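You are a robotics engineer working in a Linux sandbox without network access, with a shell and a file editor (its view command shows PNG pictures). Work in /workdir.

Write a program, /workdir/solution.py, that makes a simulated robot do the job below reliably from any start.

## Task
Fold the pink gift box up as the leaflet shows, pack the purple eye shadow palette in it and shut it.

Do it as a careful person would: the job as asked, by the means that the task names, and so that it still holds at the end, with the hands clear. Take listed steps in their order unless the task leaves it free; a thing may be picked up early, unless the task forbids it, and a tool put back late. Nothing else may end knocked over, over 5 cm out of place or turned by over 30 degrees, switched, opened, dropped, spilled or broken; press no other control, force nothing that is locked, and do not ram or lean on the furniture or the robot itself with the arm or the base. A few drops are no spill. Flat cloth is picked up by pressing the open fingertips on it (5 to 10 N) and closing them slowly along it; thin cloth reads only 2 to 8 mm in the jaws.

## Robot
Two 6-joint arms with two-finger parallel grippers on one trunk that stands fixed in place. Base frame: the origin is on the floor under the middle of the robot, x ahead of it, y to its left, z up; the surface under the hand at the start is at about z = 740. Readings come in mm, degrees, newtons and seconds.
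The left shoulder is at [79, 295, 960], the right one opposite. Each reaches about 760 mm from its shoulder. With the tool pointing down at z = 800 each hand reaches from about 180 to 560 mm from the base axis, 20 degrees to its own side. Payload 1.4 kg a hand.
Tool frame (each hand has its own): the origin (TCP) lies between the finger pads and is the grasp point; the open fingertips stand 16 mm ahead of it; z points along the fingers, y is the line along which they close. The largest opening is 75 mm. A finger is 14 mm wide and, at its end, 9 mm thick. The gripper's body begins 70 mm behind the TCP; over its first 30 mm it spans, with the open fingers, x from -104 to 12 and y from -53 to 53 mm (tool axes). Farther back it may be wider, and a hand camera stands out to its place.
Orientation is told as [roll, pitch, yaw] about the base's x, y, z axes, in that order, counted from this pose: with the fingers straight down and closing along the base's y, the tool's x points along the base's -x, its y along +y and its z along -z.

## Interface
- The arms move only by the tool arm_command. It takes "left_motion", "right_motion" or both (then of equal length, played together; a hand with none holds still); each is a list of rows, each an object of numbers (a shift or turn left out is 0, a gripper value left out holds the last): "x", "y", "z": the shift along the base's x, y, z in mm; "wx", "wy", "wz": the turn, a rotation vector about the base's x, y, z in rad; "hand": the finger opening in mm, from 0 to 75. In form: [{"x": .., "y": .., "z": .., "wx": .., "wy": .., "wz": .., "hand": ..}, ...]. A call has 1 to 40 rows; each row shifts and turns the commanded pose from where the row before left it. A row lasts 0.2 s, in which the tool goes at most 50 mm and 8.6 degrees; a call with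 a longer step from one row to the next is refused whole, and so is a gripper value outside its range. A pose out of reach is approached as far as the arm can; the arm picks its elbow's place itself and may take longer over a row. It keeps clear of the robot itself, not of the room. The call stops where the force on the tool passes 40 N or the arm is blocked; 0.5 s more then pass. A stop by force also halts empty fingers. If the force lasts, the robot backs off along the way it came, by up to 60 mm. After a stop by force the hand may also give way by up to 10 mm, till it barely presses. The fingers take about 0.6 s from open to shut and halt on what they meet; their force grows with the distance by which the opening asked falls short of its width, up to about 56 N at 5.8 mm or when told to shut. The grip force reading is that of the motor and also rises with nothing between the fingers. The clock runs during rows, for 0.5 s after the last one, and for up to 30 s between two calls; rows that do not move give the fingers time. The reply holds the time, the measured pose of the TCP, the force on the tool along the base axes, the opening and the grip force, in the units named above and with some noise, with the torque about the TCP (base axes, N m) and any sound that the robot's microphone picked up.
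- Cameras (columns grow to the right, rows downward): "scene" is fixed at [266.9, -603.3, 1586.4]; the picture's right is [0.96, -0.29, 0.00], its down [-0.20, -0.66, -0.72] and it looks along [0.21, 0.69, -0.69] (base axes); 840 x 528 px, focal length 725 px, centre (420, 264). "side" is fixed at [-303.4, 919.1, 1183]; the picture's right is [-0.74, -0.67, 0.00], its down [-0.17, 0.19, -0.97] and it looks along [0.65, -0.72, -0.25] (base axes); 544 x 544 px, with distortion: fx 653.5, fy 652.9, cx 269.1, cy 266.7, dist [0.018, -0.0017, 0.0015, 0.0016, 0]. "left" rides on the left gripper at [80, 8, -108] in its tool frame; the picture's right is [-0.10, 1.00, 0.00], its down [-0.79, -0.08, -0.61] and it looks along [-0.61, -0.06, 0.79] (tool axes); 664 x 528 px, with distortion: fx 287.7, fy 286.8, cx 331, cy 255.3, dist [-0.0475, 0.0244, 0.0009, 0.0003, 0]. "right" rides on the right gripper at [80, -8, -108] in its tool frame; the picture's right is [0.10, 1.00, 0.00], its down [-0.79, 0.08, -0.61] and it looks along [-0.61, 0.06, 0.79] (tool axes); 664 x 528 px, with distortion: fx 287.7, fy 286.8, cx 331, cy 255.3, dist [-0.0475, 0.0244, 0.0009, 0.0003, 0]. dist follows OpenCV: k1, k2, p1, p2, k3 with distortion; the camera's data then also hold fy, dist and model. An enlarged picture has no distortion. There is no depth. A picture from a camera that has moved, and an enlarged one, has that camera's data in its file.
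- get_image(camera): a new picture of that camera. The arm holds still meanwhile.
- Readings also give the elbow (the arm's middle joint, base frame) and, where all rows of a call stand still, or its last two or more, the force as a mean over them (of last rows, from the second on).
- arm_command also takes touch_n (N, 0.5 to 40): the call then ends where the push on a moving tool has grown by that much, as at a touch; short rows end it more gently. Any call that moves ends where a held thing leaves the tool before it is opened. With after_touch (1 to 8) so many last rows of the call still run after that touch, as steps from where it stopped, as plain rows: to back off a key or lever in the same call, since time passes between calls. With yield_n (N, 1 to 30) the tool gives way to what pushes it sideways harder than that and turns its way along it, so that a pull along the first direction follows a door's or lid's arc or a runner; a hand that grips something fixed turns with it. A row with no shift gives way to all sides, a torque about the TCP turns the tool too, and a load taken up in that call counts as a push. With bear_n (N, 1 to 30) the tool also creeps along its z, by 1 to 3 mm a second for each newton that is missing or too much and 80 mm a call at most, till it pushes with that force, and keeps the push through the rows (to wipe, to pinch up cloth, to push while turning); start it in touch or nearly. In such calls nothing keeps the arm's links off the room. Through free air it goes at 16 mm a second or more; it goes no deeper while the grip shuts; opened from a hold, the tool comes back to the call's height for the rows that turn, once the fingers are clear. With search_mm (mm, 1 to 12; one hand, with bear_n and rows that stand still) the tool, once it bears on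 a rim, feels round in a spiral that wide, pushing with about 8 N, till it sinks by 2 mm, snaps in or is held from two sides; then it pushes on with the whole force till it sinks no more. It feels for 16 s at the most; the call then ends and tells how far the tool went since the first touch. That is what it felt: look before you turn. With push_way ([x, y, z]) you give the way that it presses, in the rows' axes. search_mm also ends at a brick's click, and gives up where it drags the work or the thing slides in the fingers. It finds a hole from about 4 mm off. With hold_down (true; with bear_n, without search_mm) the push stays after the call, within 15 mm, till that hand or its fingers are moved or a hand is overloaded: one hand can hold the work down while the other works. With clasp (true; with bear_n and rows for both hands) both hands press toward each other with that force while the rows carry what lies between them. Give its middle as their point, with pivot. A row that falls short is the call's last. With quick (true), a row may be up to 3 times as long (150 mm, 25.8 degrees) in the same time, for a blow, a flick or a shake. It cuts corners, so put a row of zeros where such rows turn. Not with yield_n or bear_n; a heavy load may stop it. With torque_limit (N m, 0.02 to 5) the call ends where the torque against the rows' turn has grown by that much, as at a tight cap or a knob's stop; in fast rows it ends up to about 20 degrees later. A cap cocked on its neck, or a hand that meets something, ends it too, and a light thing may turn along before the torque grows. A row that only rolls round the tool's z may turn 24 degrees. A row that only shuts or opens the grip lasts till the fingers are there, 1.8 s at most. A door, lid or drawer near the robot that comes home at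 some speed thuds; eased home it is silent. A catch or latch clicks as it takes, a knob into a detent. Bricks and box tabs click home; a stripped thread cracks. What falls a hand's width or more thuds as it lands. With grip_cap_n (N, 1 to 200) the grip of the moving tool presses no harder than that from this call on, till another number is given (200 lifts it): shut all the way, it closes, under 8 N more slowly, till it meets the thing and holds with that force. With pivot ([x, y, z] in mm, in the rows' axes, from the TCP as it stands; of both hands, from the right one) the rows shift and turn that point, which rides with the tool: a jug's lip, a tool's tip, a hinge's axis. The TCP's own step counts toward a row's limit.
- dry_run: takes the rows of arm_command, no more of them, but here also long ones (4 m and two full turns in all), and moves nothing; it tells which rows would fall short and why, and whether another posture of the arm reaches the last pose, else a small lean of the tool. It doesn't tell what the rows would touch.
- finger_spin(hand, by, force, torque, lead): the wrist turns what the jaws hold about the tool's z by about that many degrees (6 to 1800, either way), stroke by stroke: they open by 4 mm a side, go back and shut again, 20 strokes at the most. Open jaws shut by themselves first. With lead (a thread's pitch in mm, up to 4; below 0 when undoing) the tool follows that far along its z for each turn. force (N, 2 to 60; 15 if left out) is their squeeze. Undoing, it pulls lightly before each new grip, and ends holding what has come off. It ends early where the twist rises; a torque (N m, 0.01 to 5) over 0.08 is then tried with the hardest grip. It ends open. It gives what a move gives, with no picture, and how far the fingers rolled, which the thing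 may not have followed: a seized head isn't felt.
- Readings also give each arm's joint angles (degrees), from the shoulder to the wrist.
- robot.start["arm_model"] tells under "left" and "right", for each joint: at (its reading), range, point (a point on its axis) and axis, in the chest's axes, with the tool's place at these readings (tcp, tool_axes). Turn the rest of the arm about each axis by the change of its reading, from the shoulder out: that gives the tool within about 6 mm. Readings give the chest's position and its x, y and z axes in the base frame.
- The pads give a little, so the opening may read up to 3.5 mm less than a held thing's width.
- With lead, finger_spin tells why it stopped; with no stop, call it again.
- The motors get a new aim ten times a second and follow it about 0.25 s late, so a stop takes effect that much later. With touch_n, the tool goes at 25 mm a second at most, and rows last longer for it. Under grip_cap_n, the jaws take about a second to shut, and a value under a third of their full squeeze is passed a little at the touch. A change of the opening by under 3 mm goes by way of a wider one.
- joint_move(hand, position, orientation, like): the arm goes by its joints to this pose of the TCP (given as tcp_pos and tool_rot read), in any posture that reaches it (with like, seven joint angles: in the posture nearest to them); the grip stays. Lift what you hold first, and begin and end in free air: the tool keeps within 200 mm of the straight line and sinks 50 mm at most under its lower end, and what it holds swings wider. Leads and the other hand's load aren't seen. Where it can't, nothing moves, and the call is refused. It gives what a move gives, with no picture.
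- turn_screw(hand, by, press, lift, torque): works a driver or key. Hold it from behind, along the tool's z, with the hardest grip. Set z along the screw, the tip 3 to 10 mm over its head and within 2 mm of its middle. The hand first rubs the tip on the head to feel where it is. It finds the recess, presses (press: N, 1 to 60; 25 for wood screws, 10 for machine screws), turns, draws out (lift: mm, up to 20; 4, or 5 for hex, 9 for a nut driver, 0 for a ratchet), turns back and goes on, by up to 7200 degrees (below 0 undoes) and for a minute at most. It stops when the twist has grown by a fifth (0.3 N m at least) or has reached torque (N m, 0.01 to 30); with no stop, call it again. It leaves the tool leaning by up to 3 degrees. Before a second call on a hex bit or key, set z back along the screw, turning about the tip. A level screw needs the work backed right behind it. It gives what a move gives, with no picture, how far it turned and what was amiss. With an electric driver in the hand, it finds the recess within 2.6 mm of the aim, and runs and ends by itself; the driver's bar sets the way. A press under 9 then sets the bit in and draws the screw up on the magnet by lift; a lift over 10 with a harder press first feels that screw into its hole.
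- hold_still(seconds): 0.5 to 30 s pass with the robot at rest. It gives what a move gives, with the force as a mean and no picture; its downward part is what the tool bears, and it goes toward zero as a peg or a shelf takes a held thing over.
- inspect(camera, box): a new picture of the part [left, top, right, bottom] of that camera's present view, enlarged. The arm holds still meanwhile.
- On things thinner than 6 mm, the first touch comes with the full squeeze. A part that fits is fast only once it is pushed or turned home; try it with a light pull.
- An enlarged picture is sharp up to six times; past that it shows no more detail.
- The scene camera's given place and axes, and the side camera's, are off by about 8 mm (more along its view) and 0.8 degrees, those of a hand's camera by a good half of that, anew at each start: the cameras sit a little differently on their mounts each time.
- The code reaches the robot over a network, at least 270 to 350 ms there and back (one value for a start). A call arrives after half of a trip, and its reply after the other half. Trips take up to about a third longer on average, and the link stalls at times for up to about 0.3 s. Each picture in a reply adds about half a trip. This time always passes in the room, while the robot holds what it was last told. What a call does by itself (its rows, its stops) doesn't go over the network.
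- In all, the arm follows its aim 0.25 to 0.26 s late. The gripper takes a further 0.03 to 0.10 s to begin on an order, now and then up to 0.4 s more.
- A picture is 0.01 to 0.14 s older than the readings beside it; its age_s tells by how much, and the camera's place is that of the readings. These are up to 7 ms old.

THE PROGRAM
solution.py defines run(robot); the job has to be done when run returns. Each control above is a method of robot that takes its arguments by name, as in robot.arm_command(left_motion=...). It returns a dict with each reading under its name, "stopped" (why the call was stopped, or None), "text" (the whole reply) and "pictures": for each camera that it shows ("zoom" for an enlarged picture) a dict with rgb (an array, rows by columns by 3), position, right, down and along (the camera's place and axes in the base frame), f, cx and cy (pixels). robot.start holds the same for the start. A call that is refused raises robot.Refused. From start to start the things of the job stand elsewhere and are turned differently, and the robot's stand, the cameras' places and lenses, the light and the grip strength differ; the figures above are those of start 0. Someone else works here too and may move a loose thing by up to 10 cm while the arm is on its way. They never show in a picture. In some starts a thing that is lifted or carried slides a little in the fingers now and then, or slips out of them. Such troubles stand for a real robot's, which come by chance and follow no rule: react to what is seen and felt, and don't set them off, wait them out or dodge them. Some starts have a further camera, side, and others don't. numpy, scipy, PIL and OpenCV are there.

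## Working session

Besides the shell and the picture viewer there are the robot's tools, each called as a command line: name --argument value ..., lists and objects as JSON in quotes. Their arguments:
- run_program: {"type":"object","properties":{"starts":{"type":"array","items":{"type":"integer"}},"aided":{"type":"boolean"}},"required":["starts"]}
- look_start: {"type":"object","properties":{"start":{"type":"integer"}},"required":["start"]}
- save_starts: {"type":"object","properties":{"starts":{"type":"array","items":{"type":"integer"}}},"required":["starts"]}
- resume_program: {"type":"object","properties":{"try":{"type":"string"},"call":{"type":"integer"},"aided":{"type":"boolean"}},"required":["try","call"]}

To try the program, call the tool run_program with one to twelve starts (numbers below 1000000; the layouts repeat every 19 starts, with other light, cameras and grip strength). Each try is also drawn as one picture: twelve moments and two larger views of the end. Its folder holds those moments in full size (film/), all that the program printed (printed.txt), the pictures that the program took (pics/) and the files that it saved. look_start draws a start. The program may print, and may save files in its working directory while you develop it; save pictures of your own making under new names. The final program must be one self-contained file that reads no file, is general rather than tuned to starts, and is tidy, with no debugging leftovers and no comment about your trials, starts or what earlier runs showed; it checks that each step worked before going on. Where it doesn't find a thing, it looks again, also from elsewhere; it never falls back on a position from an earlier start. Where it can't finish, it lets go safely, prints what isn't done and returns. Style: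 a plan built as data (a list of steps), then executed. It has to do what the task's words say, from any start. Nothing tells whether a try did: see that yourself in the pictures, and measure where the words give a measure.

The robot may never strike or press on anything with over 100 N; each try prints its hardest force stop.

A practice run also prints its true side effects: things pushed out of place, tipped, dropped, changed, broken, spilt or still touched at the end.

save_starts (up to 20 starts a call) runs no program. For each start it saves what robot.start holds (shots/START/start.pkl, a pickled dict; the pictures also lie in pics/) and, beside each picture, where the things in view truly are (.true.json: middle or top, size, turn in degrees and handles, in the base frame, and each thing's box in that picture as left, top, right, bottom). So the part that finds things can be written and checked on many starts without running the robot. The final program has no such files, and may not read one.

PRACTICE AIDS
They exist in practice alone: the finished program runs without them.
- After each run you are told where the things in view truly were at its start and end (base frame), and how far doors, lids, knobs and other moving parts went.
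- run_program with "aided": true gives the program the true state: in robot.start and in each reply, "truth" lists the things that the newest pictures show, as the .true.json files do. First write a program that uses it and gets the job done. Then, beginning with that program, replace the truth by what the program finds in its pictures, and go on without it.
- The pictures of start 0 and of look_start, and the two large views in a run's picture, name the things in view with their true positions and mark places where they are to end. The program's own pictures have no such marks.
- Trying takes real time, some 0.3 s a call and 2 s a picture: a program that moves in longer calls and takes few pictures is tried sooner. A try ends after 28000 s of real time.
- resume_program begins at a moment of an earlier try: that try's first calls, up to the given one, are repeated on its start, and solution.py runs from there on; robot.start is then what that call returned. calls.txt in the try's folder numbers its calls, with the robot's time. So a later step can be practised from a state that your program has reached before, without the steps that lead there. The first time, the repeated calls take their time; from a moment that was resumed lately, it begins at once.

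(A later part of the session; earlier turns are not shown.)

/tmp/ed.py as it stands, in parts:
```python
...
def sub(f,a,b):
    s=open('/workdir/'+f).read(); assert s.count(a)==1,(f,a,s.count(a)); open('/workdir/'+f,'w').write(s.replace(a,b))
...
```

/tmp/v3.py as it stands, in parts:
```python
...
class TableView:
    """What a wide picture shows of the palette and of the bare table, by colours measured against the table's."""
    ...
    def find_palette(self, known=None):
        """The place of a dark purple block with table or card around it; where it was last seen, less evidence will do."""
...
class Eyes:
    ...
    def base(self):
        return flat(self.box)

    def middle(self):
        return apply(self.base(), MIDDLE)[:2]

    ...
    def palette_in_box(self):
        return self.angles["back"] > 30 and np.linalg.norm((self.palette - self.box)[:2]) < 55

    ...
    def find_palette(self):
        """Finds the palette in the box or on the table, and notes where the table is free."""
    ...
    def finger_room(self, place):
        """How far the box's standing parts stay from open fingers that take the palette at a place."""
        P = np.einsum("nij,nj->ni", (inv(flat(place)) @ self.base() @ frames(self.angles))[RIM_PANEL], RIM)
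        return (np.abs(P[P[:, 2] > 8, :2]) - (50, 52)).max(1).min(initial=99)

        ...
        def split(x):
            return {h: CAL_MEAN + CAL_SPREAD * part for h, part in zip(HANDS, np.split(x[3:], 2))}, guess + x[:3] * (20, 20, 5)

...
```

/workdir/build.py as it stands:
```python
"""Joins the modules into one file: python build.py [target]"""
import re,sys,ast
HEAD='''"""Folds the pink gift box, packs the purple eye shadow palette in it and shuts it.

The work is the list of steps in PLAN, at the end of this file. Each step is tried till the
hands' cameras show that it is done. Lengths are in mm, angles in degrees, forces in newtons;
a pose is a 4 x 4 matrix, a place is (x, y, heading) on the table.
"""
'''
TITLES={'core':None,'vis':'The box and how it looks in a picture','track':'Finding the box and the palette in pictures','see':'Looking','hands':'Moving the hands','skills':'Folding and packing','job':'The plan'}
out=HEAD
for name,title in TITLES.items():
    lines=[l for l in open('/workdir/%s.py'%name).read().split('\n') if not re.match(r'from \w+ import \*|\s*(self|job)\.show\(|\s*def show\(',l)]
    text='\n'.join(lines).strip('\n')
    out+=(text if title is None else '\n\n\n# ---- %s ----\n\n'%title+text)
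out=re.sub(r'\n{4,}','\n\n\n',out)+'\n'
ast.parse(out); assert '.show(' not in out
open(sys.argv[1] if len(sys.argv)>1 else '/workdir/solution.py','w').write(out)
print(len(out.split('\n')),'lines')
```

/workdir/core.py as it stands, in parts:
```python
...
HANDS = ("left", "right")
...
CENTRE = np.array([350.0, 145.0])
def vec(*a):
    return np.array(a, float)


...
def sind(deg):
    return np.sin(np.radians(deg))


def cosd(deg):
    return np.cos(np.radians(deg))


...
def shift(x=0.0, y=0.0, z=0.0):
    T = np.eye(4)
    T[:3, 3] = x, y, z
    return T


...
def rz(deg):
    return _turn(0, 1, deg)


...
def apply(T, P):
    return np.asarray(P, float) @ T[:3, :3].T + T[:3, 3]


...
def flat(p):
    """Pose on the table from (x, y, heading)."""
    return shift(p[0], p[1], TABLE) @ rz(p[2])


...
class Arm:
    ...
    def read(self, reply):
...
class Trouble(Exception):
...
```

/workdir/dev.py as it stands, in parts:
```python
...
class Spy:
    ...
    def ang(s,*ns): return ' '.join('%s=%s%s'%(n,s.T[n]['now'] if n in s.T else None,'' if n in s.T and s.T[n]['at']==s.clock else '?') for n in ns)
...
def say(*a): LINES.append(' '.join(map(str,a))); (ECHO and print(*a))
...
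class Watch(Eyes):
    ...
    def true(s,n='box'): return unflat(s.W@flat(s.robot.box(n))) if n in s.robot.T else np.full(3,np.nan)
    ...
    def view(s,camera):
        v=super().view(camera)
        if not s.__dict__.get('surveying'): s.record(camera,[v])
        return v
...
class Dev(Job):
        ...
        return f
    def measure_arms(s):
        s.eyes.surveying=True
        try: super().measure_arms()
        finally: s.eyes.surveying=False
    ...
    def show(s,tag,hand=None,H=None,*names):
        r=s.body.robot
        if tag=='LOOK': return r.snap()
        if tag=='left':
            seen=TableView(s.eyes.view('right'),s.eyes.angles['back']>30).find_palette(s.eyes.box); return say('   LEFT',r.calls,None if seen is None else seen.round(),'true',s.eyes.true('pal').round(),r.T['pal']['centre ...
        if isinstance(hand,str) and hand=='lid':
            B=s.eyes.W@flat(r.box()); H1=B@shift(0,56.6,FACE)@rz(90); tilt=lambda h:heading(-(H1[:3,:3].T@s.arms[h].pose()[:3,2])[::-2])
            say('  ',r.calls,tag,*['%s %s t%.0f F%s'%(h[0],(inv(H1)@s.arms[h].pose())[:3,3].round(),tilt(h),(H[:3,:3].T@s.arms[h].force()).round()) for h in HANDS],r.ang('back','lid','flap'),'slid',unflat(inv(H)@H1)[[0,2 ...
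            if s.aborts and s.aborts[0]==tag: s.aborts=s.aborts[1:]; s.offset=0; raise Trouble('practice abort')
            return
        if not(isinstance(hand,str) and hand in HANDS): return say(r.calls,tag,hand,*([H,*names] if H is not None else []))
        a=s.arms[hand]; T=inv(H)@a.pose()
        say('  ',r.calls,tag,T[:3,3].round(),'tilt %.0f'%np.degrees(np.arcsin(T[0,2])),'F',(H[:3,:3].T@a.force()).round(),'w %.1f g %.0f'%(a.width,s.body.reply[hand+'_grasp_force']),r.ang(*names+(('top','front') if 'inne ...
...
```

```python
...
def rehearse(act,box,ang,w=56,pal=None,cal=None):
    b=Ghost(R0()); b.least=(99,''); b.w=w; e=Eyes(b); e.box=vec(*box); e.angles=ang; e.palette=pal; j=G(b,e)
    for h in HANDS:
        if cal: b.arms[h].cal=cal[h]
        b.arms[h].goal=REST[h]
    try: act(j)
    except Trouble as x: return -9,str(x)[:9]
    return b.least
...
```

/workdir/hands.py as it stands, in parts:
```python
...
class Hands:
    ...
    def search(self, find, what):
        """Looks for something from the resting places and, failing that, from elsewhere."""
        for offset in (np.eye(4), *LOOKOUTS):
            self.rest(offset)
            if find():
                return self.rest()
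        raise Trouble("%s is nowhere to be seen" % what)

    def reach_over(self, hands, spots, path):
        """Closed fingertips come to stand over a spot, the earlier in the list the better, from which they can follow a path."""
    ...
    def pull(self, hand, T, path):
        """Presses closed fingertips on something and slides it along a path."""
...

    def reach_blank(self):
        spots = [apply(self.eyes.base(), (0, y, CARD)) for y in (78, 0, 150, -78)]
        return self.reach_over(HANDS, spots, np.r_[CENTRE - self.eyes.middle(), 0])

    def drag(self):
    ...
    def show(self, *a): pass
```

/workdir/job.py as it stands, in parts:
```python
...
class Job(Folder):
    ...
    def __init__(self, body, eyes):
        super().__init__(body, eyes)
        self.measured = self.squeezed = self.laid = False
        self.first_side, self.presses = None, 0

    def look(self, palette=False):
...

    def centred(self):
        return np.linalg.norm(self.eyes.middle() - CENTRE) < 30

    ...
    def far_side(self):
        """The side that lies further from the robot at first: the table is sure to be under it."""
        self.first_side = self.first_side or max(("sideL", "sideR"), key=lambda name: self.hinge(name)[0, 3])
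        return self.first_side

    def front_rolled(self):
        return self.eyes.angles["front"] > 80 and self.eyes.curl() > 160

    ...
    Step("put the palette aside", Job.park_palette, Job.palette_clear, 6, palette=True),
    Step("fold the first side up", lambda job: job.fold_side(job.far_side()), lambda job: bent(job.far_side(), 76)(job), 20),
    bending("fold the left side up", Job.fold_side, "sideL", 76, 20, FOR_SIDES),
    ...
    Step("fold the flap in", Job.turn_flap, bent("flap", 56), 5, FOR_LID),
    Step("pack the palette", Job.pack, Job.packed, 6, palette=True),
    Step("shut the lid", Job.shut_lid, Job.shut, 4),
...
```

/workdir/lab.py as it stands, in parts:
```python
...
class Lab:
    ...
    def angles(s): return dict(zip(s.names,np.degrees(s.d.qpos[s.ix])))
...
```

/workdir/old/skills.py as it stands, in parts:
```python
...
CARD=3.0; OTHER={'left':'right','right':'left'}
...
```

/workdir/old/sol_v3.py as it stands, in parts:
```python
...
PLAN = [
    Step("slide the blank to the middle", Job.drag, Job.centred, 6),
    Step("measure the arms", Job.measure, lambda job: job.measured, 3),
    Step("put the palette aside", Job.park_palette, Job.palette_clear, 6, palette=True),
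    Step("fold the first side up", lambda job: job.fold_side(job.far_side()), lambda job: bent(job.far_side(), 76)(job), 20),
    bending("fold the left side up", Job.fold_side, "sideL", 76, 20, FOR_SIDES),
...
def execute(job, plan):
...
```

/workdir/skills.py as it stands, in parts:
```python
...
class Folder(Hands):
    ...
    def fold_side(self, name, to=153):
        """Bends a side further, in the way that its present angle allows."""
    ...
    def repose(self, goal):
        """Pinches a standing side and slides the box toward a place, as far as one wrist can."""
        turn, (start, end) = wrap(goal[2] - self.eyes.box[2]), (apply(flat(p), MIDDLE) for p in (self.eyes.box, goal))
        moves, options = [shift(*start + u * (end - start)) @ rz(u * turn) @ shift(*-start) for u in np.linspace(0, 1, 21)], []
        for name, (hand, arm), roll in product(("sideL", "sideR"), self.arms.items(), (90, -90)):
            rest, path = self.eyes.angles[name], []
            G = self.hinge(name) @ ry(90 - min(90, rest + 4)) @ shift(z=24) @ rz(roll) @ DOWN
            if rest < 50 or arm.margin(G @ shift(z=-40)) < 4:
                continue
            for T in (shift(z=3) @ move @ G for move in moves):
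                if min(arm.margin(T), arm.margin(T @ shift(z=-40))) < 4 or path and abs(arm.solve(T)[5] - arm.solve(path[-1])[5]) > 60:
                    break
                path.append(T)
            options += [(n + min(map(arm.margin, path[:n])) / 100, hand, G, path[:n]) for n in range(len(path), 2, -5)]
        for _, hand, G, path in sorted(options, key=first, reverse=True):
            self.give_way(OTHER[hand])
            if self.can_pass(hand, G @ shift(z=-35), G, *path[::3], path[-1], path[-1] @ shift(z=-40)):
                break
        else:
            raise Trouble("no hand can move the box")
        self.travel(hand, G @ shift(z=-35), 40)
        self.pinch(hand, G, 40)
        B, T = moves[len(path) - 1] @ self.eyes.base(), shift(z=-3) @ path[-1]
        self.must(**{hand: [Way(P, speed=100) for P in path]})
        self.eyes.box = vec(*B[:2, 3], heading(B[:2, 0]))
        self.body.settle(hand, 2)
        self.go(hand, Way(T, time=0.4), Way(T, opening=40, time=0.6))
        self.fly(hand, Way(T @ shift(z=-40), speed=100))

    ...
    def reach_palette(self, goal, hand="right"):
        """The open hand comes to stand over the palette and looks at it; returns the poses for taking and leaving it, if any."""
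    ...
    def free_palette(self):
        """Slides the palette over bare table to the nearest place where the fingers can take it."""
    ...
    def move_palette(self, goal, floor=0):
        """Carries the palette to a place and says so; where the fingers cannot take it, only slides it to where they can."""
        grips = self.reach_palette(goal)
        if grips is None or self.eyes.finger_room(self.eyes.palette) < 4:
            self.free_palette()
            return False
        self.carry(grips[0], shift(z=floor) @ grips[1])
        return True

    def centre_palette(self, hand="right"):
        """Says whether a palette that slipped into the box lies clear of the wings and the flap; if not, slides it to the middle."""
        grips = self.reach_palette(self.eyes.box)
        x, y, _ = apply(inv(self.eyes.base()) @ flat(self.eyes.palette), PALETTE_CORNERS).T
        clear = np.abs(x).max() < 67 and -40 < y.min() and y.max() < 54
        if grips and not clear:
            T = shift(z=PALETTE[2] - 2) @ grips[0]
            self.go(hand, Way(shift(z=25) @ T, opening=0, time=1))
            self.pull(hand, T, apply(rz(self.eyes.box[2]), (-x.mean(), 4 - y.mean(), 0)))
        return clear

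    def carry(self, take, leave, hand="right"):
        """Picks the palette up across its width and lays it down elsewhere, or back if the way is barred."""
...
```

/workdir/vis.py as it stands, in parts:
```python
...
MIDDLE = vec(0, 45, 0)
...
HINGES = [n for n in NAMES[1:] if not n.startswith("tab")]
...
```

View /tmp/m.png

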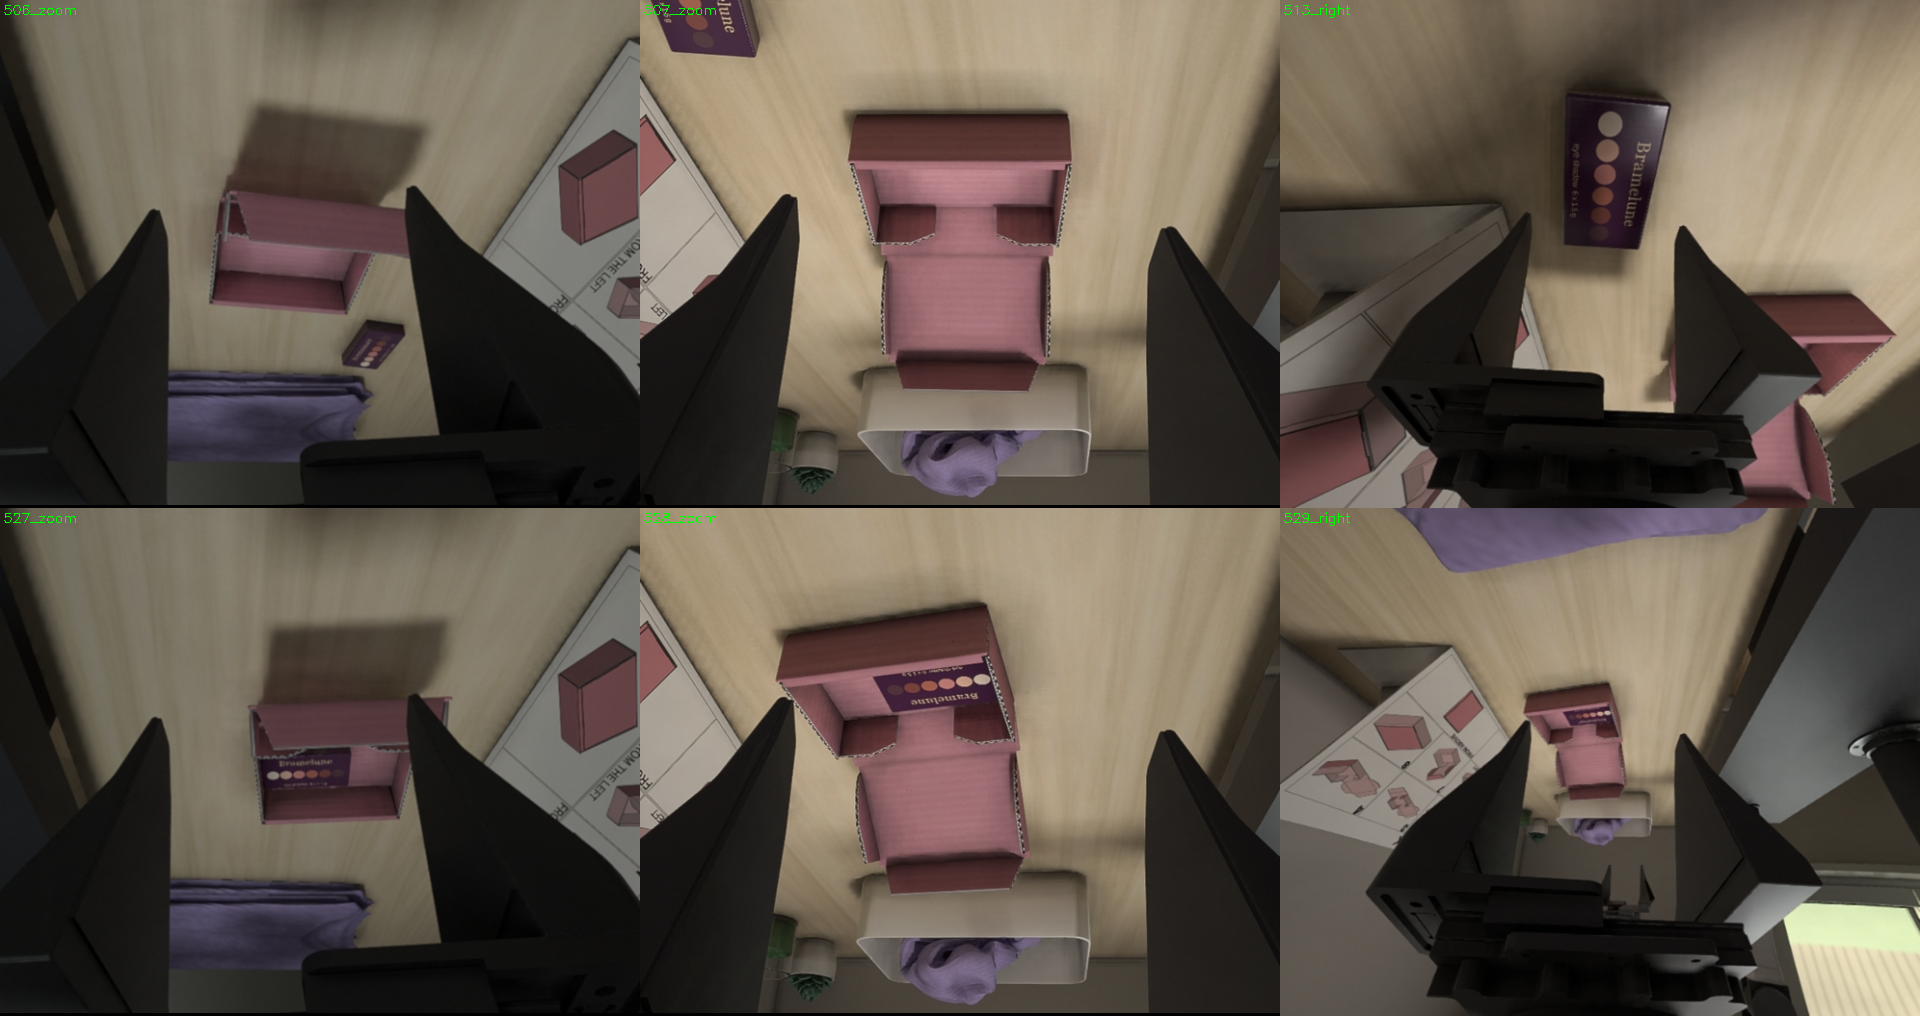

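```bash
cd /workdir && export OMP_NUM_THREADS=1 && cat /tmp/ed.py && sed -n 150,211p track.py && sed -n 1,150p track.py
```

```text
import re
def sub(f,a,b):
    s=open('/workdir/'+f).read(); assert s.count(a)==1,(f,a,s.count(a)); open('/workdir/'+f,'w').write(s.replace(a,b))
def between(f,a,z,b):
    s=open('/workdir/'+f).read(); i=s.index(a); k=s.index(z,i) if z else len(s); open('/workdir/'+f,'w').write(s[:i]+b+s[k:])
    return agreement(views, place, angles), place, angles


def align(view, place, spread, reaches):
    """The correction of a camera's pose that a picture of the flat blank asks for, with its covariance."""
    F = inv(view.pose) @ flat(place) @ frames({})
    x, covariance, miss = fit([view], lambda x: [inv(twist(x)) @ F], np.repeat(spread, 3), reaches, inner=False)
    good = len(miss) > 50 and np.mean(np.minimum(miss ** 2, 4)) < 0.5
    return (twist(x), covariance) if good else (None, None)


class TableView:
    """What a wide picture shows of the palette and of the bare table, by colours measured against the table's."""

    def __init__(self, view, into_box=False):
        self.view = view
        plans = [from_above(view, layer) for layer in (view.magenta, view.warmth, view.light, view.peak)]
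        (left, right), (low, high) = (np.reshape(WORKPLACE, (2, 2)) - AREA[:2]).T // CELL
        magenta, warmth, light, peak = (plan[low:high, left:right] for plan in plans)
        table = (magenta < 0.1) & (warmth > 0.05) & (peak > max(70, 0.55 * np.percentile(peak, 97)))
        self.sees_table = table.sum() > 50
        usual = [np.median(layer[table]) if self.sees_table else 0 for layer in (magenta, warmth, light)]
        magenta, warmth, light = view.magenta - usual[0], view.warmth - usual[1], view.light - usual[2]
        self.purple = ramp(magenta, 0.12, 0.25) * ramp(warmth, 0.1, 0.02) * ramp(warmth, -0.34, -0.27)
        self.purple *= ramp(light + 2 * warmth, -0.6, -0.8) * ramp(light, -0.25, -0.45) * ramp(view.peak, 15, 30)
        wood = (np.abs(magenta) < 0.1) & (np.abs(warmth) < 0.11)
        self.ground = (wood & (np.abs(light) < 0.6)) | ((view.pink > 0) & (light > -0.5))
        self.shadow = wood & (light > -1.3) & (light < 0)
        self.coloured = (magenta > 0.1) & (view.peak > 50)
        if into_box:
            self.purple *= ramp(warmth, -0.02, -0.1)
            self.shadow |= (view.pink > 0) & (warmth > -0.04)

    def covered(self, place, floor=0):
        return silhouette(self.view, [apply(flat(place) @ shift(z=floor), PALETTE_CORNERS)])

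    def find_palette(self, known=None):
        """The place of a dark purple block with table or card around it; where it was last seen, less evidence will do."""
        plan, found = from_above(self.view, self.purple - 0.5 * self.ground, TABLE + PALETTE[2]), []
        for yaw in range(0, 180, 10):
            score, middle = summit(match(plan, apply(rz(yaw), [PALETTE_CORNERS[[0, 2, 6, 4]]])[..., :2], 20))
            found.append((score, vec(*middle, yaw)))
        mask = cv2.GaussianBlur(self.purple, (0, 0), 1) - 0.3
        place = climb(lambda p: mask[self.covered(p) > 0].sum(), max(found, key=first)[1], (6, 3, 1))[1]
        inside = self.covered(place)
        if not self.sees_table or inside.sum() < 200:
            return None
        around = cv2.dilate(inside, np.ones((int(np.sqrt(inside.sum()) / 2) + 3,) * 2)) > inside
        least = 0.25 if known is not None and np.linalg.norm((place - known)[:2]) < 20 else 0.42
        return place if self.purple[inside > 0].mean() > least and (self.ground | self.shadow)[around].mean() > 0.5 else None

    def palette_share(self, place):
        """How much of a palette that lay in the box at this place shows purple."""
        inside = self.covered(place, CARD) > 0
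        return self.purple[inside].sum() / max(1, inside.sum())

    def room(self, palette):
        """Plans of the distance to anything but bare table, and to anything beyond the workplace that may be tall."""
        bare = self.ground | (cv2.dilate(self.covered(palette), np.ones((15, 15))) > 0)
        free, low = (cv2.medianBlur(np.uint8(from_above(self.view, mask) > 0.5), 5) for mask in (bare, bare | self.coloured))
        low[:, :int(CENTRE[0] + 100 - AREA[0]) // CELL] = 1
        return [CELL * cv2.distanceTransform(plan, cv2.DIST_L2, 5) for plan in (free, low)]
from vis import *

CELL, AREA, WORKPLACE = 4, (0, -400, 900, 600), (290, -240, 640, 160)
LEAST_ANGLE, MOST_ANGLE = -6, 103
PALETTE = vec(48, 27, 18)
PALETTE_CORNERS = PALETTE * [(x, y, z) for x in (-1, 1) for y in (-1, 1) for z in (0, 1)]


def from_above(view, layer, z=TABLE + 2):
    """A layer of a picture as it lies on a level plane."""
    x, y = np.meshgrid(np.arange(AREA[0], AREA[2], CELL), np.arange(AREA[1], AREA[3], CELL))
    P = apply(inv(view.pose), np.dstack([x, y, 0 * x + z]))
    return np.float32(sample(np.float32(layer), view.project(P)) * (P[..., 2] > 20))


def rim_of(place, half):
    """Points around a rectangle that lies at a place."""
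    return apply(flat(place), [(x * half[0], y * half[1], 0) for x, y in product((-1, 0, 1), repeat=2)])[:, :2]


def match(plan, outlines, size):
    """How well a shape, with nothing like it around it, fits at each cell of a plan."""
    shape = np.zeros((2 * size + 1, 2 * size + 1), np.uint8)
    for outline in np.int32((outlines / CELL + size) * 16):
        cv2.fillConvexPoly(shape, outline, 1, shift=4)
    ring = cv2.dilate(shape, np.ones((7, 7))) - shape
    return cv2.matchTemplate(np.pad(plan, size), np.float32((shape - 0.7 * ring) / shape.sum()), cv2.TM_CCORR)


def summit(scores):
    _, best, _, cell = cv2.minMaxLoc(scores)
    return best, vec(*cell) * CELL + AREA[:2]


def climb(merit, place, sizes, centre=(0, 0, 0)):
    """Shifts a place, and turns it about a centre, in ever finer steps while its merit grows."""
    best = merit(place)
    for size in sizes:
        for _ in range(12):
            sway = np.radians(0.5) * apply(rz(place[2] - 90), centre)
            steps = size * np.array([(1, 0, 0), (0, 1, 0), (sway[0], sway[1], 0.5)])
            score, moved = max(((merit(p), p) for p in np.r_[place + steps, place - steps]), key=first)
            if score <= best:
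                break
            best, place = score, moved
    return best, place


def search_table(views, angles, count=1):
    """The likeliest places on the table of the box folded so, each with a score up to 1."""
    plans, found = [from_above(view, view.pink) for view in views], []
    corners = (CORNERS @ frames(angles).transpose(0, 2, 1))[..., :3] - MIDDLE
    for yaw in range(0, 360, 5):
        P, scores = apply(rz(yaw), corners), 0
        for view, plan in zip(views, plans):
            eye = view.pose[:3, 3] - (*CENTRE, TABLE)
            scores = scores + match(plan, eye[:2] + (P[..., :2] - eye[:2]) * eye[2] / (eye[2] - P[..., 2:]), 70)
        score, middle = summit(scores / len(views))
        found.append((score, vec(*middle - apply(rz(yaw), MIDDLE)[:2], wrap(yaw))))
    peaks = [f for i, f in enumerate(found) if f[0] >= max(found[i - 1][0], found[(i + 1) % len(found)][0])]
    return sorted(peaks, key=first, reverse=True)[:count]


def slide(views, place, angles):
    """Moves the box over the table while its drawing gets more like the pictures."""
    F = frames(angles)
    return climb(lambda p: sum(view.likeness(flat(p) @ F) for view in views), place, (12, 5, 2), MIDDLE)


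def curled(curl):
    """How the two creases of the top strip share the inner wall's turn."""
    top = np.interp(curl, (0, 20, 62, 125, 180), (0, 5, 53, 57, 88))
    return {"top": top, "inner": curl - top}


def swing(views, place, angles, expected, moved):
    """Tries the creases at other angles; those that were not worked on need strong evidence to change."""
    B, angles = flat(place), dict(angles)

    def merit(option):
        F = B @ frames({**angles, **option})
        doubt = sum(min(abs(a - expected[n]), 12) * (0.1 if n in moved else 15) for n, a in option.items())
        return sum(view.likeness(F) for view in views) - doubt

    def choose(options):
        kept = [{name: source[name] for name in options[0]} for source in (angles, expected)]
        angles.update(max(kept + options, key=merit))

    def choose_pair(option, coarse):
        likeliest = sorted(coarse, key=lambda pair: merit(option(*pair)))[-5:]
        choose([option(a + i, b + j) for a, b in likeliest for i, j in product((-3, -1.5, 0, 1.5, 3), (-5, -2.5, 0, 2.5, 5))])

    if "front" in moved:
        choose_pair(lambda front, curl: {"front": front, **curled(curl)}, product(range(0, 97, 5), range(0, 181, 9)))
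    if "lid" in moved:
        choose_pair(lambda back, lid: {"back": back, "lid": lid}, product(range(0, 97, 6), range(0, 97, 8)))
    for name in sorted(HINGES, key=lambda n: n not in moved):
        if name == "inner":
            choose([curled(curl) for curl in range(0, 185, 3)])
        elif name != "top":
            choose([{name: a} for a in range(LEAST_ANGLE, MOST_ANGLE, 3 if name in moved else 6)])
    return angles


def refine(views, place, angles, moved):
    """Fits the place, and the angles of the creases that have been bent, to the pictures' edges."""
    eyes = [inv(view.pose) for view in views]
    loose = [name for name in HINGES if name != "top" and (name in moved or angles[name])]

    def state(x):
        return place + x[:3], {**angles, **{name: angles[name] + change for name, change in zip(loose, x[3:])}}

    def model(x):
        shifted, turned = state(x)
        F, nods = flat(shifted) @ frames(turned), x[3 + len(loose):].reshape(-1, 2)
        return [twist(np.r_[0, 0, 0, nod, 0]) @ eye @ F for eye, nod in zip(eyes, nods)]

    spread = np.r_[4, 4, 2, [3 if name in moved else 1.5 for name in loose], [0.05] * 2 * len(views)]
    return state(fit(views, model, spread, (7, 4, 3))[0])


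def silhouette(view, outlines):
    """The pixels that convex pieces cover, given by their corners in the base frame."""
    drawn = np.zeros(view.pink.shape, np.uint8)
    for corners in np.clip(view.project(apply(inv(view.pose), outlines)), -9999, 9999):
        cv2.fillConvexPoly(drawn, cv2.convexHull(np.int32(corners * 16)), 1, shift=4)
    return drawn


def agreement(views, place, angles):
    """The share of the box's drawing and of the pink around it in which the two agree."""
    F, both, either = flat(place) @ frames(angles), 0, 1
    for view in views:
        drawn = silhouette(view, ((CORNERS + (0, 0, CARD / 2, 0)) @ F.transpose(0, 2, 1))[..., :3])
        near = cv2.dilate(drawn, np.ones((int(view.f[0] / 10),) * 2))
        both += ((view.pink > 0.5) & (drawn > 0)).sum()
        either += np.where(drawn, np.abs(view.pink) > 0.5, (view.pink > 0.5) & (near > 0)).sum()
    return both / either


def track(views, place, expected, moved):
    """How well the box can be fitted to the pictures from a guess, with its place and angles."""
    angles = expected
    for _ in range(3):
        place = slide(views, place, angles)[1]
        before, angles = angles, swing(views, place, angles, expected, moved)
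        if max(abs(angles[name] - before[name]) for name in HINGES) < 10:
            break
    place, angles = refine(views, place, angles, moved)
    return agreement(views, place, angles), place, angles
```

```bash
cd /workdir && export OMP_NUM_THREADS=1 && cat > /tmp/e1.py <<'E'
exec(open('/tmp/ed.py').read())
sub('hands.py','''    def reach_blank(self):
        spots = [apply(self.eyes.base(), (0, y, CARD)) for y in (78, 0, 150, -78)]
        return self.reach_over(HANDS, spots, np.r_[CENTRE - self.eyes.middle(), 0])
''','''    def reach_blank(self, middle=CENTRE, spots=(78, 0, 150, -78)):
        spots = [apply(self.eyes.base(), (0, y, CARD)) for y in spots]
        return self.reach_over(HANDS, spots, np.r_[middle - self.eyes.middle(), 0])

    def fetch(self, *where):
        """Slides a box that has strayed back with closed fingertips."""
        hand, T, path = self.reach_blank(*where)
        self.pull(hand, T, path)
        self.eyes.box = self.eyes.box + path
''')
sub('skills.py','''        else:
            raise Trouble("no hand can move the box")
''','''        else:
            return self.fetch(end[:2], [0])
''')
sub('job.py','''    def front_rolled(self):''','''    def fold_first_side(self):
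        if self.centred(55):
            self.fold_side(self.far_side())
        else:
            self.fetch()

    def front_rolled(self):''')
sub('job.py','''    def centred(self):
        return np.linalg.norm(self.eyes.middle() - CENTRE) < 30''','''    def centred(self, within=30):
        return np.linalg.norm(self.eyes.middle() - CENTRE) < within''')
sub('job.py','lambda job: job.fold_side(job.far_side()), lambda','Job.fold_first_side, lambda')
sub('job.py','''        self.laid = False
        self.laid = self.centre_palette() if self.eyes.palette_in_box() else self.move_palette(self.eyes.box, CARD)
''','''        """Lays the palette in the box or, if it is in there, makes sure that it lies well."""
        self.laid = False
        if self.eyes.palette_in_box():
            self.laid = self.centre_palette()
        else:
            self.move_palette(self.eyes.box, CARD)
''')
sub('job.py','Job.packed, 6,','Job.packed, 9,')
sub('skills.py','''        """Carries the palette to a place and says so; where the fingers cannot take it, only slides it to where they can."""
        grips = self.reach_palette(goal)
        if grips is None or self.eyes.finger_room(self.eyes.palette) < 4:
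            self.free_palette()
            return False
        self.carry(grips[0], shift(z=floor) @ grips[1])
        return True
''','''        """Carries the palette to a place; where the fingers cannot take it, only slides it to where they can."""
        grips = self.reach_palette(goal)
        if grips is None or self.eyes.finger_room(self.eyes.palette) < 4:
            self.free_palette()
        else:
            self.carry(grips[0], shift(z=floor) @ grips[1])
''')
sub('skills.py','Says whether a palette that slipped into the box lies clear','Says whether the palette in the box lies clear')
sub('skills.py','''        if grips and not clear:
''','''        self.show("centre", clear, self.eyes.palette.round(), [x.min().round(), x.max().round(), y.min().round(), y.max().round()])
        if grips and not clear:
''')
E
python /tmp/e1.py
cat > /tmp/fs.py <<'E'
import sys,re,glob; sys.path.insert(0,'/workdir')
from ghost import *
D=[]
for f in sorted(glob.glob('/workdir/runs/0[56]*/say.txt')):
    L=open(f).read().split('\n'); last=None; ds=[]
    for l in L:
        m=re.search(r'FIT.*?\[\s*([-\d.]+)\s+([-\d.]+)\s+([-\d.]+)\]',l)
        if m: last=vec(*map(float,m.groups()))
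        if 'step fold the first side' in l and last is not None: ds.append(round(np.linalg.norm(apply(flat(last),MIDDLE)[:2]-CENTRE)))
    if ds: D.append(max(ds))
print(sorted(D))
A=dict.fromkeys(HINGES,0.)
for r in (30,45,55):
    bad=[];n=0
    for a in range(0,360,45):
        for yaw in range(0,180,20):
            box=vec(*(CENTRE+r*vec(cosd(a),sind(a))-apply(rz(yaw),MIDDLE)[:2]),yaw); n+=1
            m=min(rehearse(lambda j:j.fold_side(j.far_side()),box,dict(A,sideL=s,sideR=s),w=62)[0] for s in (0,20,45))
            if m<=-9: bad.append((a,yaw))
    print(r,len(bad),n,bad)
E
timeout 300 python /tmp/fs.py
```

```text
[8, 10, 10, 11, 12, 14, 15, 16, 17, 17, 17, 17, 18, 18, 19, 20, 20, 21, 21, 22, 22, 22, 23, 23, 23, 23, 24, 27, 27, 32, 32, 32, 32, 33, 34, 34, 34, 34, 34, 35, 35, 36, 37, 39, 41, 43, 44, 50, 50, 68]
30 0 72 []
45 0 72 []
55 0 72 []
```

```bash
cd /workdir && export OMP_NUM_THREADS=1 && cat stub.py && cat > /tmp/e2.py <<'E'
exec(open('/tmp/ed.py').read())
sub('dev.py','''    def measure_arms(s):
''','''    strays=()
    def fold_first_side(s):
        if s.strays and s.eyes.angles[s.far_side()]>5:
            d,s.strays=s.strays[0],s.strays[1:]; say('STRAY'); return s.fetch(CENTRE+d)
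        if not s.centred(55): say('FETCH',s.eyes.middle().round())
        super().fold_first_side()
    def measure_arms(s):
''')
sub('dev.py','''        if tag=='left':
            seen=TableView(s.eyes.view('right'),s.eyes.angles['back']>30).find_palette(s.eyes.box); return say('   LEFT',r.calls,None if seen is None else seen.round(),'true',s.eyes.true('pal').round(),r.T['pal']['centre'][2])
''','''        if tag in('left','down','grip','centre'): say('   TRUE',tag,'box',s.eyes.true().round(),'pal',s.eyes.true('pal').round(),r.T['pal']['centre'][2],r.ang('back','lid','wingL','wingR'))
''')
E
python /tmp/e2.py; cat > /tmp/t1.py <<'E'
import sys; sys.path.insert(0,'/workdir')
from ghost import *
A=dict.fromkeys(HINGES,0.)
for mid in ((230,230),(260,200),(200,190),(300,260),(430,120),(350,50)):
    print(mid,[round(rehearse(lambda j:j.fetch(),vec(*(vec(*mid)-apply(rz(yaw),MIDDLE)[:2]),yaw),A)[0]) for yaw in range(-180,180,30)])
E
python /tmp/t1.py
```

```text
import sys; sys.path.insert(0,'/workdir')
from dev import *
@session
def run(job):
    execute(job,PLAN)
(230, 230) [37, 36, 37, 37, 34, 39, 35, 38, 40, 39, 36, 42]
(260, 200) [43, 42, 41, 42, 43, 40, 36, 40, 40, 40, 42, 39]
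(200, 190) [18, 31, 28, 30, 36, 31, 17, 27, 39, 37, 34, 33]
(300, 260) [44, 42, 42, 42, 44, 46, 43, 39, 36, 36, 38, 41]
(430, 120) [31, 28, 27, 28, 30, 34, 37, 39, 40, 40, 38, 35]
(350, 50) [36, 34, 34, 35, 38, 40, 43, 44, 44, 43, 41, 38]
```

```bash
cd /workdir && cat > solution.py <<'E'
import sys; sys.path.insert(0,'/workdir')
from dev import *
@session
def run(job):
    job.strays=(vec(-45,55),)
    execute(job,PLAN)
E
```

```text
(no output)
```

run_program --starts '[232,233,234,235,236,237,238,239,240,241,242,250]' --aided true

```text
start 232: the program ran to its end; ended at 2095 s after 787 calls; force stops 0; side effects: none; picture: runs/062_start232/film.png
truly, at the start (base frame, mm): pink gift box middle [513.0, 2.0, 741.0], turned 29.0 degrees; purple eye shadow palette middle [430.0, -174.0, 749.0], turned 120.0 degrees; pink gift box inside top [512.0, 4.0, 743.0], turned 29.0 degrees; pink gift box left lid wing middle [362.0, 95.0, 741.0], turned to 0.0 degrees (shut 90.0, open 0.0); pink gift box left back ear middle [389.0, 23.0, 741.0], turned to 0.0 degrees (shut 90.0, open 0.0); pink gift box lid middle [439.0, 135.0, 741.0], turned to -0.0 degrees (shut 90.0, open 0.0); pink gift box lid flap middle [406.0, 195.0, 741.0], turned to 0.0 degrees (shut 90.0, open 0.0); pink gift box back wall middle [475.0, 71.0, 741.0], turned to -0.0 degrees (shut 90.0, open 0.0); pink gift box left side middle [427.0, -45.0, 741.0], turned to -0.0 degrees (shut 90.0, open 0.0); pink gift box left front ear middle [466.0, -115.0, 741.0], turned to -0.0 degrees (shut 90.0, open 0.0); pink gift box right lid wing middle [515.0, 179.0, 741.0], turned to 0.0 degrees (shut 90.0, open 0.0); pink gift box right back ear middle [561.0, 117.0, 741.0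], turned to 0.0 degrees (shut 90.0, open 0.0); pink gift box front wall middle [550.0, -66.0, 741.0], turned to -0.0 degrees (shut 90.0, open 0.0); pink gift box right side middle [598.0, 50.0, 741.0], turned to -0.0 degrees (shut 90.0, open 0.0); pink gift box wall top middle [562.0, -88.0, 741.0], turned to -0.0 degrees (shut 90.0, open 0.0); pink gift box inner wall middle [574.0, -110.0, 741.0], turned to 0.0 degrees (shut 90.0, open 0.0)
truly, at the end (base frame, mm): pink gift box middle [385.0, 57.0, 741.0], turned -6.0 degrees; purple eye shadow palette middle [430.0, -174.0, 749.0], turned 120.0 degrees; pink gift box inside top [385.0, 58.0, 743.0], turned -6.0 degrees; pink gift box lid flap middle [406.0, 275.0, 742.0], turned to 0.5 degrees (shut 90.0, open 0.0); pink gift box left lid wing middle [313.0, 218.0, 742.0], turned to 0.4 degrees (shut 90.0, open 0.0); pink gift box lid middle [399.0, 207.0, 742.0], turned to 0.1 degrees (shut 90.0, open 0.0); pink gift box left back ear middle [335.0, 116.0, 766.0], turned to 87.9 degrees (shut 90.0, open 0.0); pink gift box right lid wing middle [487.0, 201.0, 742.0], turned to 0.4 degrees (shut 90.0, open 0.0); pink gift box back wall middle [392.0, 135.0, 742.0], turned to 0.1 degrees (shut 90.0, open 0.0); lilac t-shirt middle [548.0, 498.0, 788.0]; white washing basket middle [525.0, 490.0, 785.0], turned 180.0 degrees; pink gift box right back ear middle [445.0, 105.0, 766.0], turned to 87.3 degrees (shut 90.0, open 0.0); pink gift box wall top middle [377.0, -25.0, 779.0], turned to 46.8 degrees (shut 90.0, open 0.0); pink gift box inner wall middle [379.0, -4.0, 789.0], turned to 63.4 degrees (shut 90.0, open 0.0); pink gift box left side middle [305.0, 64.0, 763.0], turned to 81.7 degrees (shut 90.0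, open 0.0); folded lilac t-shirt middle [469.0, -484.0, 769.0], turned -89.0 degrees
truly, parts that move: pink gift box left lid wing turns from 90 (shut) to 0 (open) degrees: 0 at the start, 0 to 0.4 on the way, 0.4 at the end; pink gift box left back ear turns from 90 (shut) to 0 (open) degrees: 0 at the start, -8.1 to 153.5 on the way, 87.9 at the end; pink gift box lid turns from 90 (shut) to 0 (open) degrees: -0 at the start, -0.5 to 1 on the way, 0.1 at the end; pink gift box lid flap turns from 90 (shut) to 0 (open) degrees: 0 at the start, 0 to 0.7 on the way, 0.5 at the end; pink gift box back wall turns from 90 (shut) to 0 (open) degrees: -0 at the start, -0.6 to 1.7 on the way, 0.1 at the end; pink gift box left side turns from 90 (shut) to 0 (open) degrees: -0 at the start, -0 to 138.3 on the way, 81.7 at the end; pink gift box left front ear turns from 90 (shut) to 0 (open) degrees: -0 at the start, -8.2 to 133.3 on the way, 81.1 at the end; pink gift box right lid wing turns from 90 (shut) to 0 (open) degrees: 0 at the start, 0 to 0.4 on the way, 0.4 at the end
roll the front wall over the ears and click it home: a move was stopped
Stopped, because it did not work in 18 tries. Not done: roll the front wall over the ears and click it home; stand the back wall up; fold the right wing in; fold the left wing in; fold the flap in; pack the palette; shut the lid.

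start 233: the program ran to its end; ended at 1351 s after 482 calls; force stops 1, the hardest at 40 N; side effects: none; picture: runs/062_start233/film.png
truly, at the start (base frame, mm): pink gift box middle [384.0, 36.0, 741.0], turned 40.0 degrees; purple eye shadow palette middle [224.0, -192.0, 749.0], turned 172.0 degrees; pink gift box inside top [383.0, 37.0, 743.0], turned 40.0 degrees; pink gift box back wall middle [334.0, 96.0, 741.0], turned to -0.0 degrees (shut 90.0, open 0.0); pink gift box lid middle [288.0, 152.0, 741.0], turned to -0.0 degrees (shut 90.0, open 0.0); pink gift box left front ear middle [360.0, -89.0, 741.0], turned to -0.0 degrees (shut 90.0, open 0.0); pink gift box left back ear middle [259.0, 33.0, 741.0], turned to 0.0 degrees (shut 90.0, open 0.0); pink gift box left lid wing middle [219.0, 98.0, 741.0], turned to 0.0 degrees (shut 90.0, open 0.0); pink gift box right back ear middle [410.0, 158.0, 741.0], turned to 0.0 degrees (shut 90.0, open 0.0); pink gift box left side middle [309.0, -27.0, 741.0], turned to -0.0 degrees (shut 90.0, open 0.0); pink gift box right lid wing middle [353.0, 210.0, 741.0], turned to 0.0 degrees (shut 90.0, open 0.0); pink gift box right side middle [460.0, 99.0, 741.0], turned to -0.0 degrees (shut 90.0, open 0.0); pink gift box lid flap middle [244.0, 205.0, 741.0], turned to 0.0 degrees (shut 90.0, open 0.0); pink gift box inner wall middle [466.0, -62.0, 741.0], turned to 0.0 degrees (shut 90.0, open 0.0); pink gift box front wall middle [434.0, -24.0, 741.0], turned to -0.0 degrees (shut 90.0, open 0.0); pink gift box wall top middle [450.0, -44.0, 741.0], turned to -0.0 degrees (shut 90.0, open 0.0)
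truly, at the end (base frame, mm): pink gift box middle [383.0, 38.0, 741.0], turned -4.0 degrees; purple eye shadow palette middle [381.0, 39.0, 752.0], turned 175.0 degrees; pink gift box inside top [383.0, 40.0, 743.0], turned -4.0 degrees; folded lilac t-shirt middle [369.0, -434.0, 769.0], turned -89.0 degrees; lilac t-shirt middle [448.0, 548.0, 788.0]; folded lilac t-shirt middle [386.0, -429.0, 749.0], turned -91.0 degrees; white washing basket middle [425.0, 540.0, 785.0], turned 180.0 degrees; pink gift box left back ear middle [334.0, 95.0, 763.0], turned to 89.4 degrees (shut 90.0, open 0.0); pink gift box back wall middle [387.0, 96.0, 763.0], turned to 87.1 degrees (shut 90.0, open 0.0); pink gift box wall top middle [379.0, -15.0, 785.0], turned to 88.1 degrees (shut 90.0, open 0.0); pink gift box right back ear middle [438.0, 88.0, 763.0], turned to 89.3 degrees (shut 90.0, open 0.0); pink gift box lid middle [383.0, 45.0, 784.0], turned to 93.9 degrees (shut 90.0, open 0.0); pink gift box front wall middle [379.0, -19.0, 763.0], turned to 89.3 degrees (shut 90.0, open 0.0); pink gift box left front ear middle [330.0, -12.0, 763.0], turned to 89.5 degrees (shut 90.0, open 0.0); pink gift box inner wall middle [379.0, -11.0, 764.0], turned to 90.9 degrees (shut 90.0, open 0.0); pink gift box left lid wing middle [311.0, 48.0, 768.0], turned to 89.8 degrees (shut 90.0, open 0.0)
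truly, parts that move: pink gift box back wall turns from 90 (shut) to 0 (open) degrees: -0 at the start, -1.5 to 90.6 on the way, 87.1 at the end; pink gift box lid turns from 90 (shut) to 0 (open) degrees: -0 at the start, -1.3 to 94 on the way, 93.9 at the end; pink gift box left front ear turns from 90 (shut) to 0 (open) degrees: -0 at the start, -7.9 to 134.3 on the way, 89.5 at the end; pink gift box left back ear turns from 90 (shut) to 0 (open) degrees: 0 at the start, -7.9 to 154.4 on the way, 89.4 at the end; pink gift box left lid wing turns from 90 (shut) to 0 (open) degrees: 0 at the start, -0.5 to 152.2 on the way, 89.8 at the end; pink gift box right back ear turns from 90 (shut) to 0 (open) degrees: 0 at the start, -8.2 to 152 on the way, 89.3 at the end; pink gift box left side turns from 90 (shut) to 0 (open) degrees: -0 at the start, -0 to 138.2 on the way, 89.3 at the end; pink gift box right lid wing turns from 90 (shut) to 0 (open) degrees: 0 at the start, -0.7 to 151.2 on the way, 89.2 at the end
raise the front wall: a move was stopped
The box is folded, the palette is in it and the lid is shut.

start 234: the program ran to its end; ended at 1290 s after 460 calls; force stops 1, the hardest at 40 N; side effects: none; picture: runs/062_start234/film.png
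truly, at the start (base frame, mm): pink gift box middle [334.0, 159.0, 741.0], turned -1.0 degrees; purple eye shadow palette middle [238.0, -63.0, 749.0], turned -179.0 degrees; pink gift box inside top [334.0, 161.0, 743.0], turned -1.0 degrees; pink gift box inner wall middle [332.0, 32.0, 741.0], turned to 0.0 degrees (shut 90.0, open 0.0); pink gift box wall top middle [332.0, 56.0, 741.0], turned to -0.0 degrees (shut 90.0, open 0.0); pink gift box left front ear middle [235.0, 80.0, 741.0], turned to -0.0 degrees (shut 90.0, open 0.0); pink gift box front wall middle [333.0, 81.0, 741.0], turned to -0.0 degrees (shut 90.0, open 0.0); pink gift box left side middle [235.0, 160.0, 741.0], turned to -0.0 degrees (shut 90.0, open 0.0); pink gift box right front ear middle [431.0, 78.0, 741.0], turned to -0.0 degrees (shut 90.0, open 0.0); pink gift box back wall middle [335.0, 237.0, 741.0], turned to -0.0 degrees (shut 90.0, open 0.0); pink gift box lid middle [335.0, 310.0, 741.0], turned to -0.0 degrees (shut 90.0, open 0.0); pink gift box left back ear middle [237.0, 238.0, 741.0], turned to 0.0 degrees (shut 90.0, open 0.0); pink gift box left lid wing middle [248.0, 314.0, 741.0], turned to 0.0 degrees (shut 90.0, open 0.0); pink gift box right side middle [432.0, 158.0, 741.0], turned to -0.0 degrees (shut 90.0, open 0.0); pink gift box right back ear middle [432.0, 236.0, 741.0], turned to 0.0 degrees (shut 90.0, open 0.0); pink gift box right lid wing middle [423.0, 312.0, 741.0], turned to 0.0 degrees (shut 90.0, open 0.0)
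truly, at the end (base frame, mm): pink gift box middle [391.0, 42.0, 741.0], turned -3.0 degrees; purple eye shadow palette middle [388.0, 44.0, 752.0], turned -3.0 degrees; pink gift box inside top [391.0, 44.0, 743.0], turned -3.0 degrees; folded lilac t-shirt middle [369.0, -384.0, 769.0], turned -89.0 degrees; folded lilac t-shirt middle [386.0, -379.0, 749.0], turned -91.0 degrees; pink gift box left back ear middle [341.0, 98.0, 763.0], turned to 89.3 degrees (shut 90.0, open 0.0); pink gift box back wall middle [394.0, 100.0, 763.0], turned to 87.1 degrees (shut 90.0, open 0.0); pink gift box wall top middle [388.0, -11.0, 784.0], turned to 90.8 degrees (shut 90.0, open 0.0); pink gift box right back ear middle [446.0, 93.0, 763.0], turned to 89.3 degrees (shut 90.0, open 0.0); lilac t-shirt middle [448.0, 598.0, 788.0]; white washing basket middle [425.0, 590.0, 785.0], turned 180.0 degrees; pink gift box lid middle [391.0, 50.0, 784.0], turned to 93.9 degrees (shut 90.0, open 0.0); pink gift box left front ear middle [339.0, -9.0, 763.0], turned to 89.5 degrees (shut 90.0, open 0.0); pink gift box front wall middle [388.0, -14.0, 763.0], turned to 89.3 degrees (shut 90.0, open 0.0); pink gift box left lid wing middle [319.0, 51.0, 768.0], turned to 89.4 degrees (shut 90.0, open 0.0); pink gift box inner wall middle [389.0, -7.0, 763.0], turned to 88.3 degrees (shut 90.0, open 0.0)
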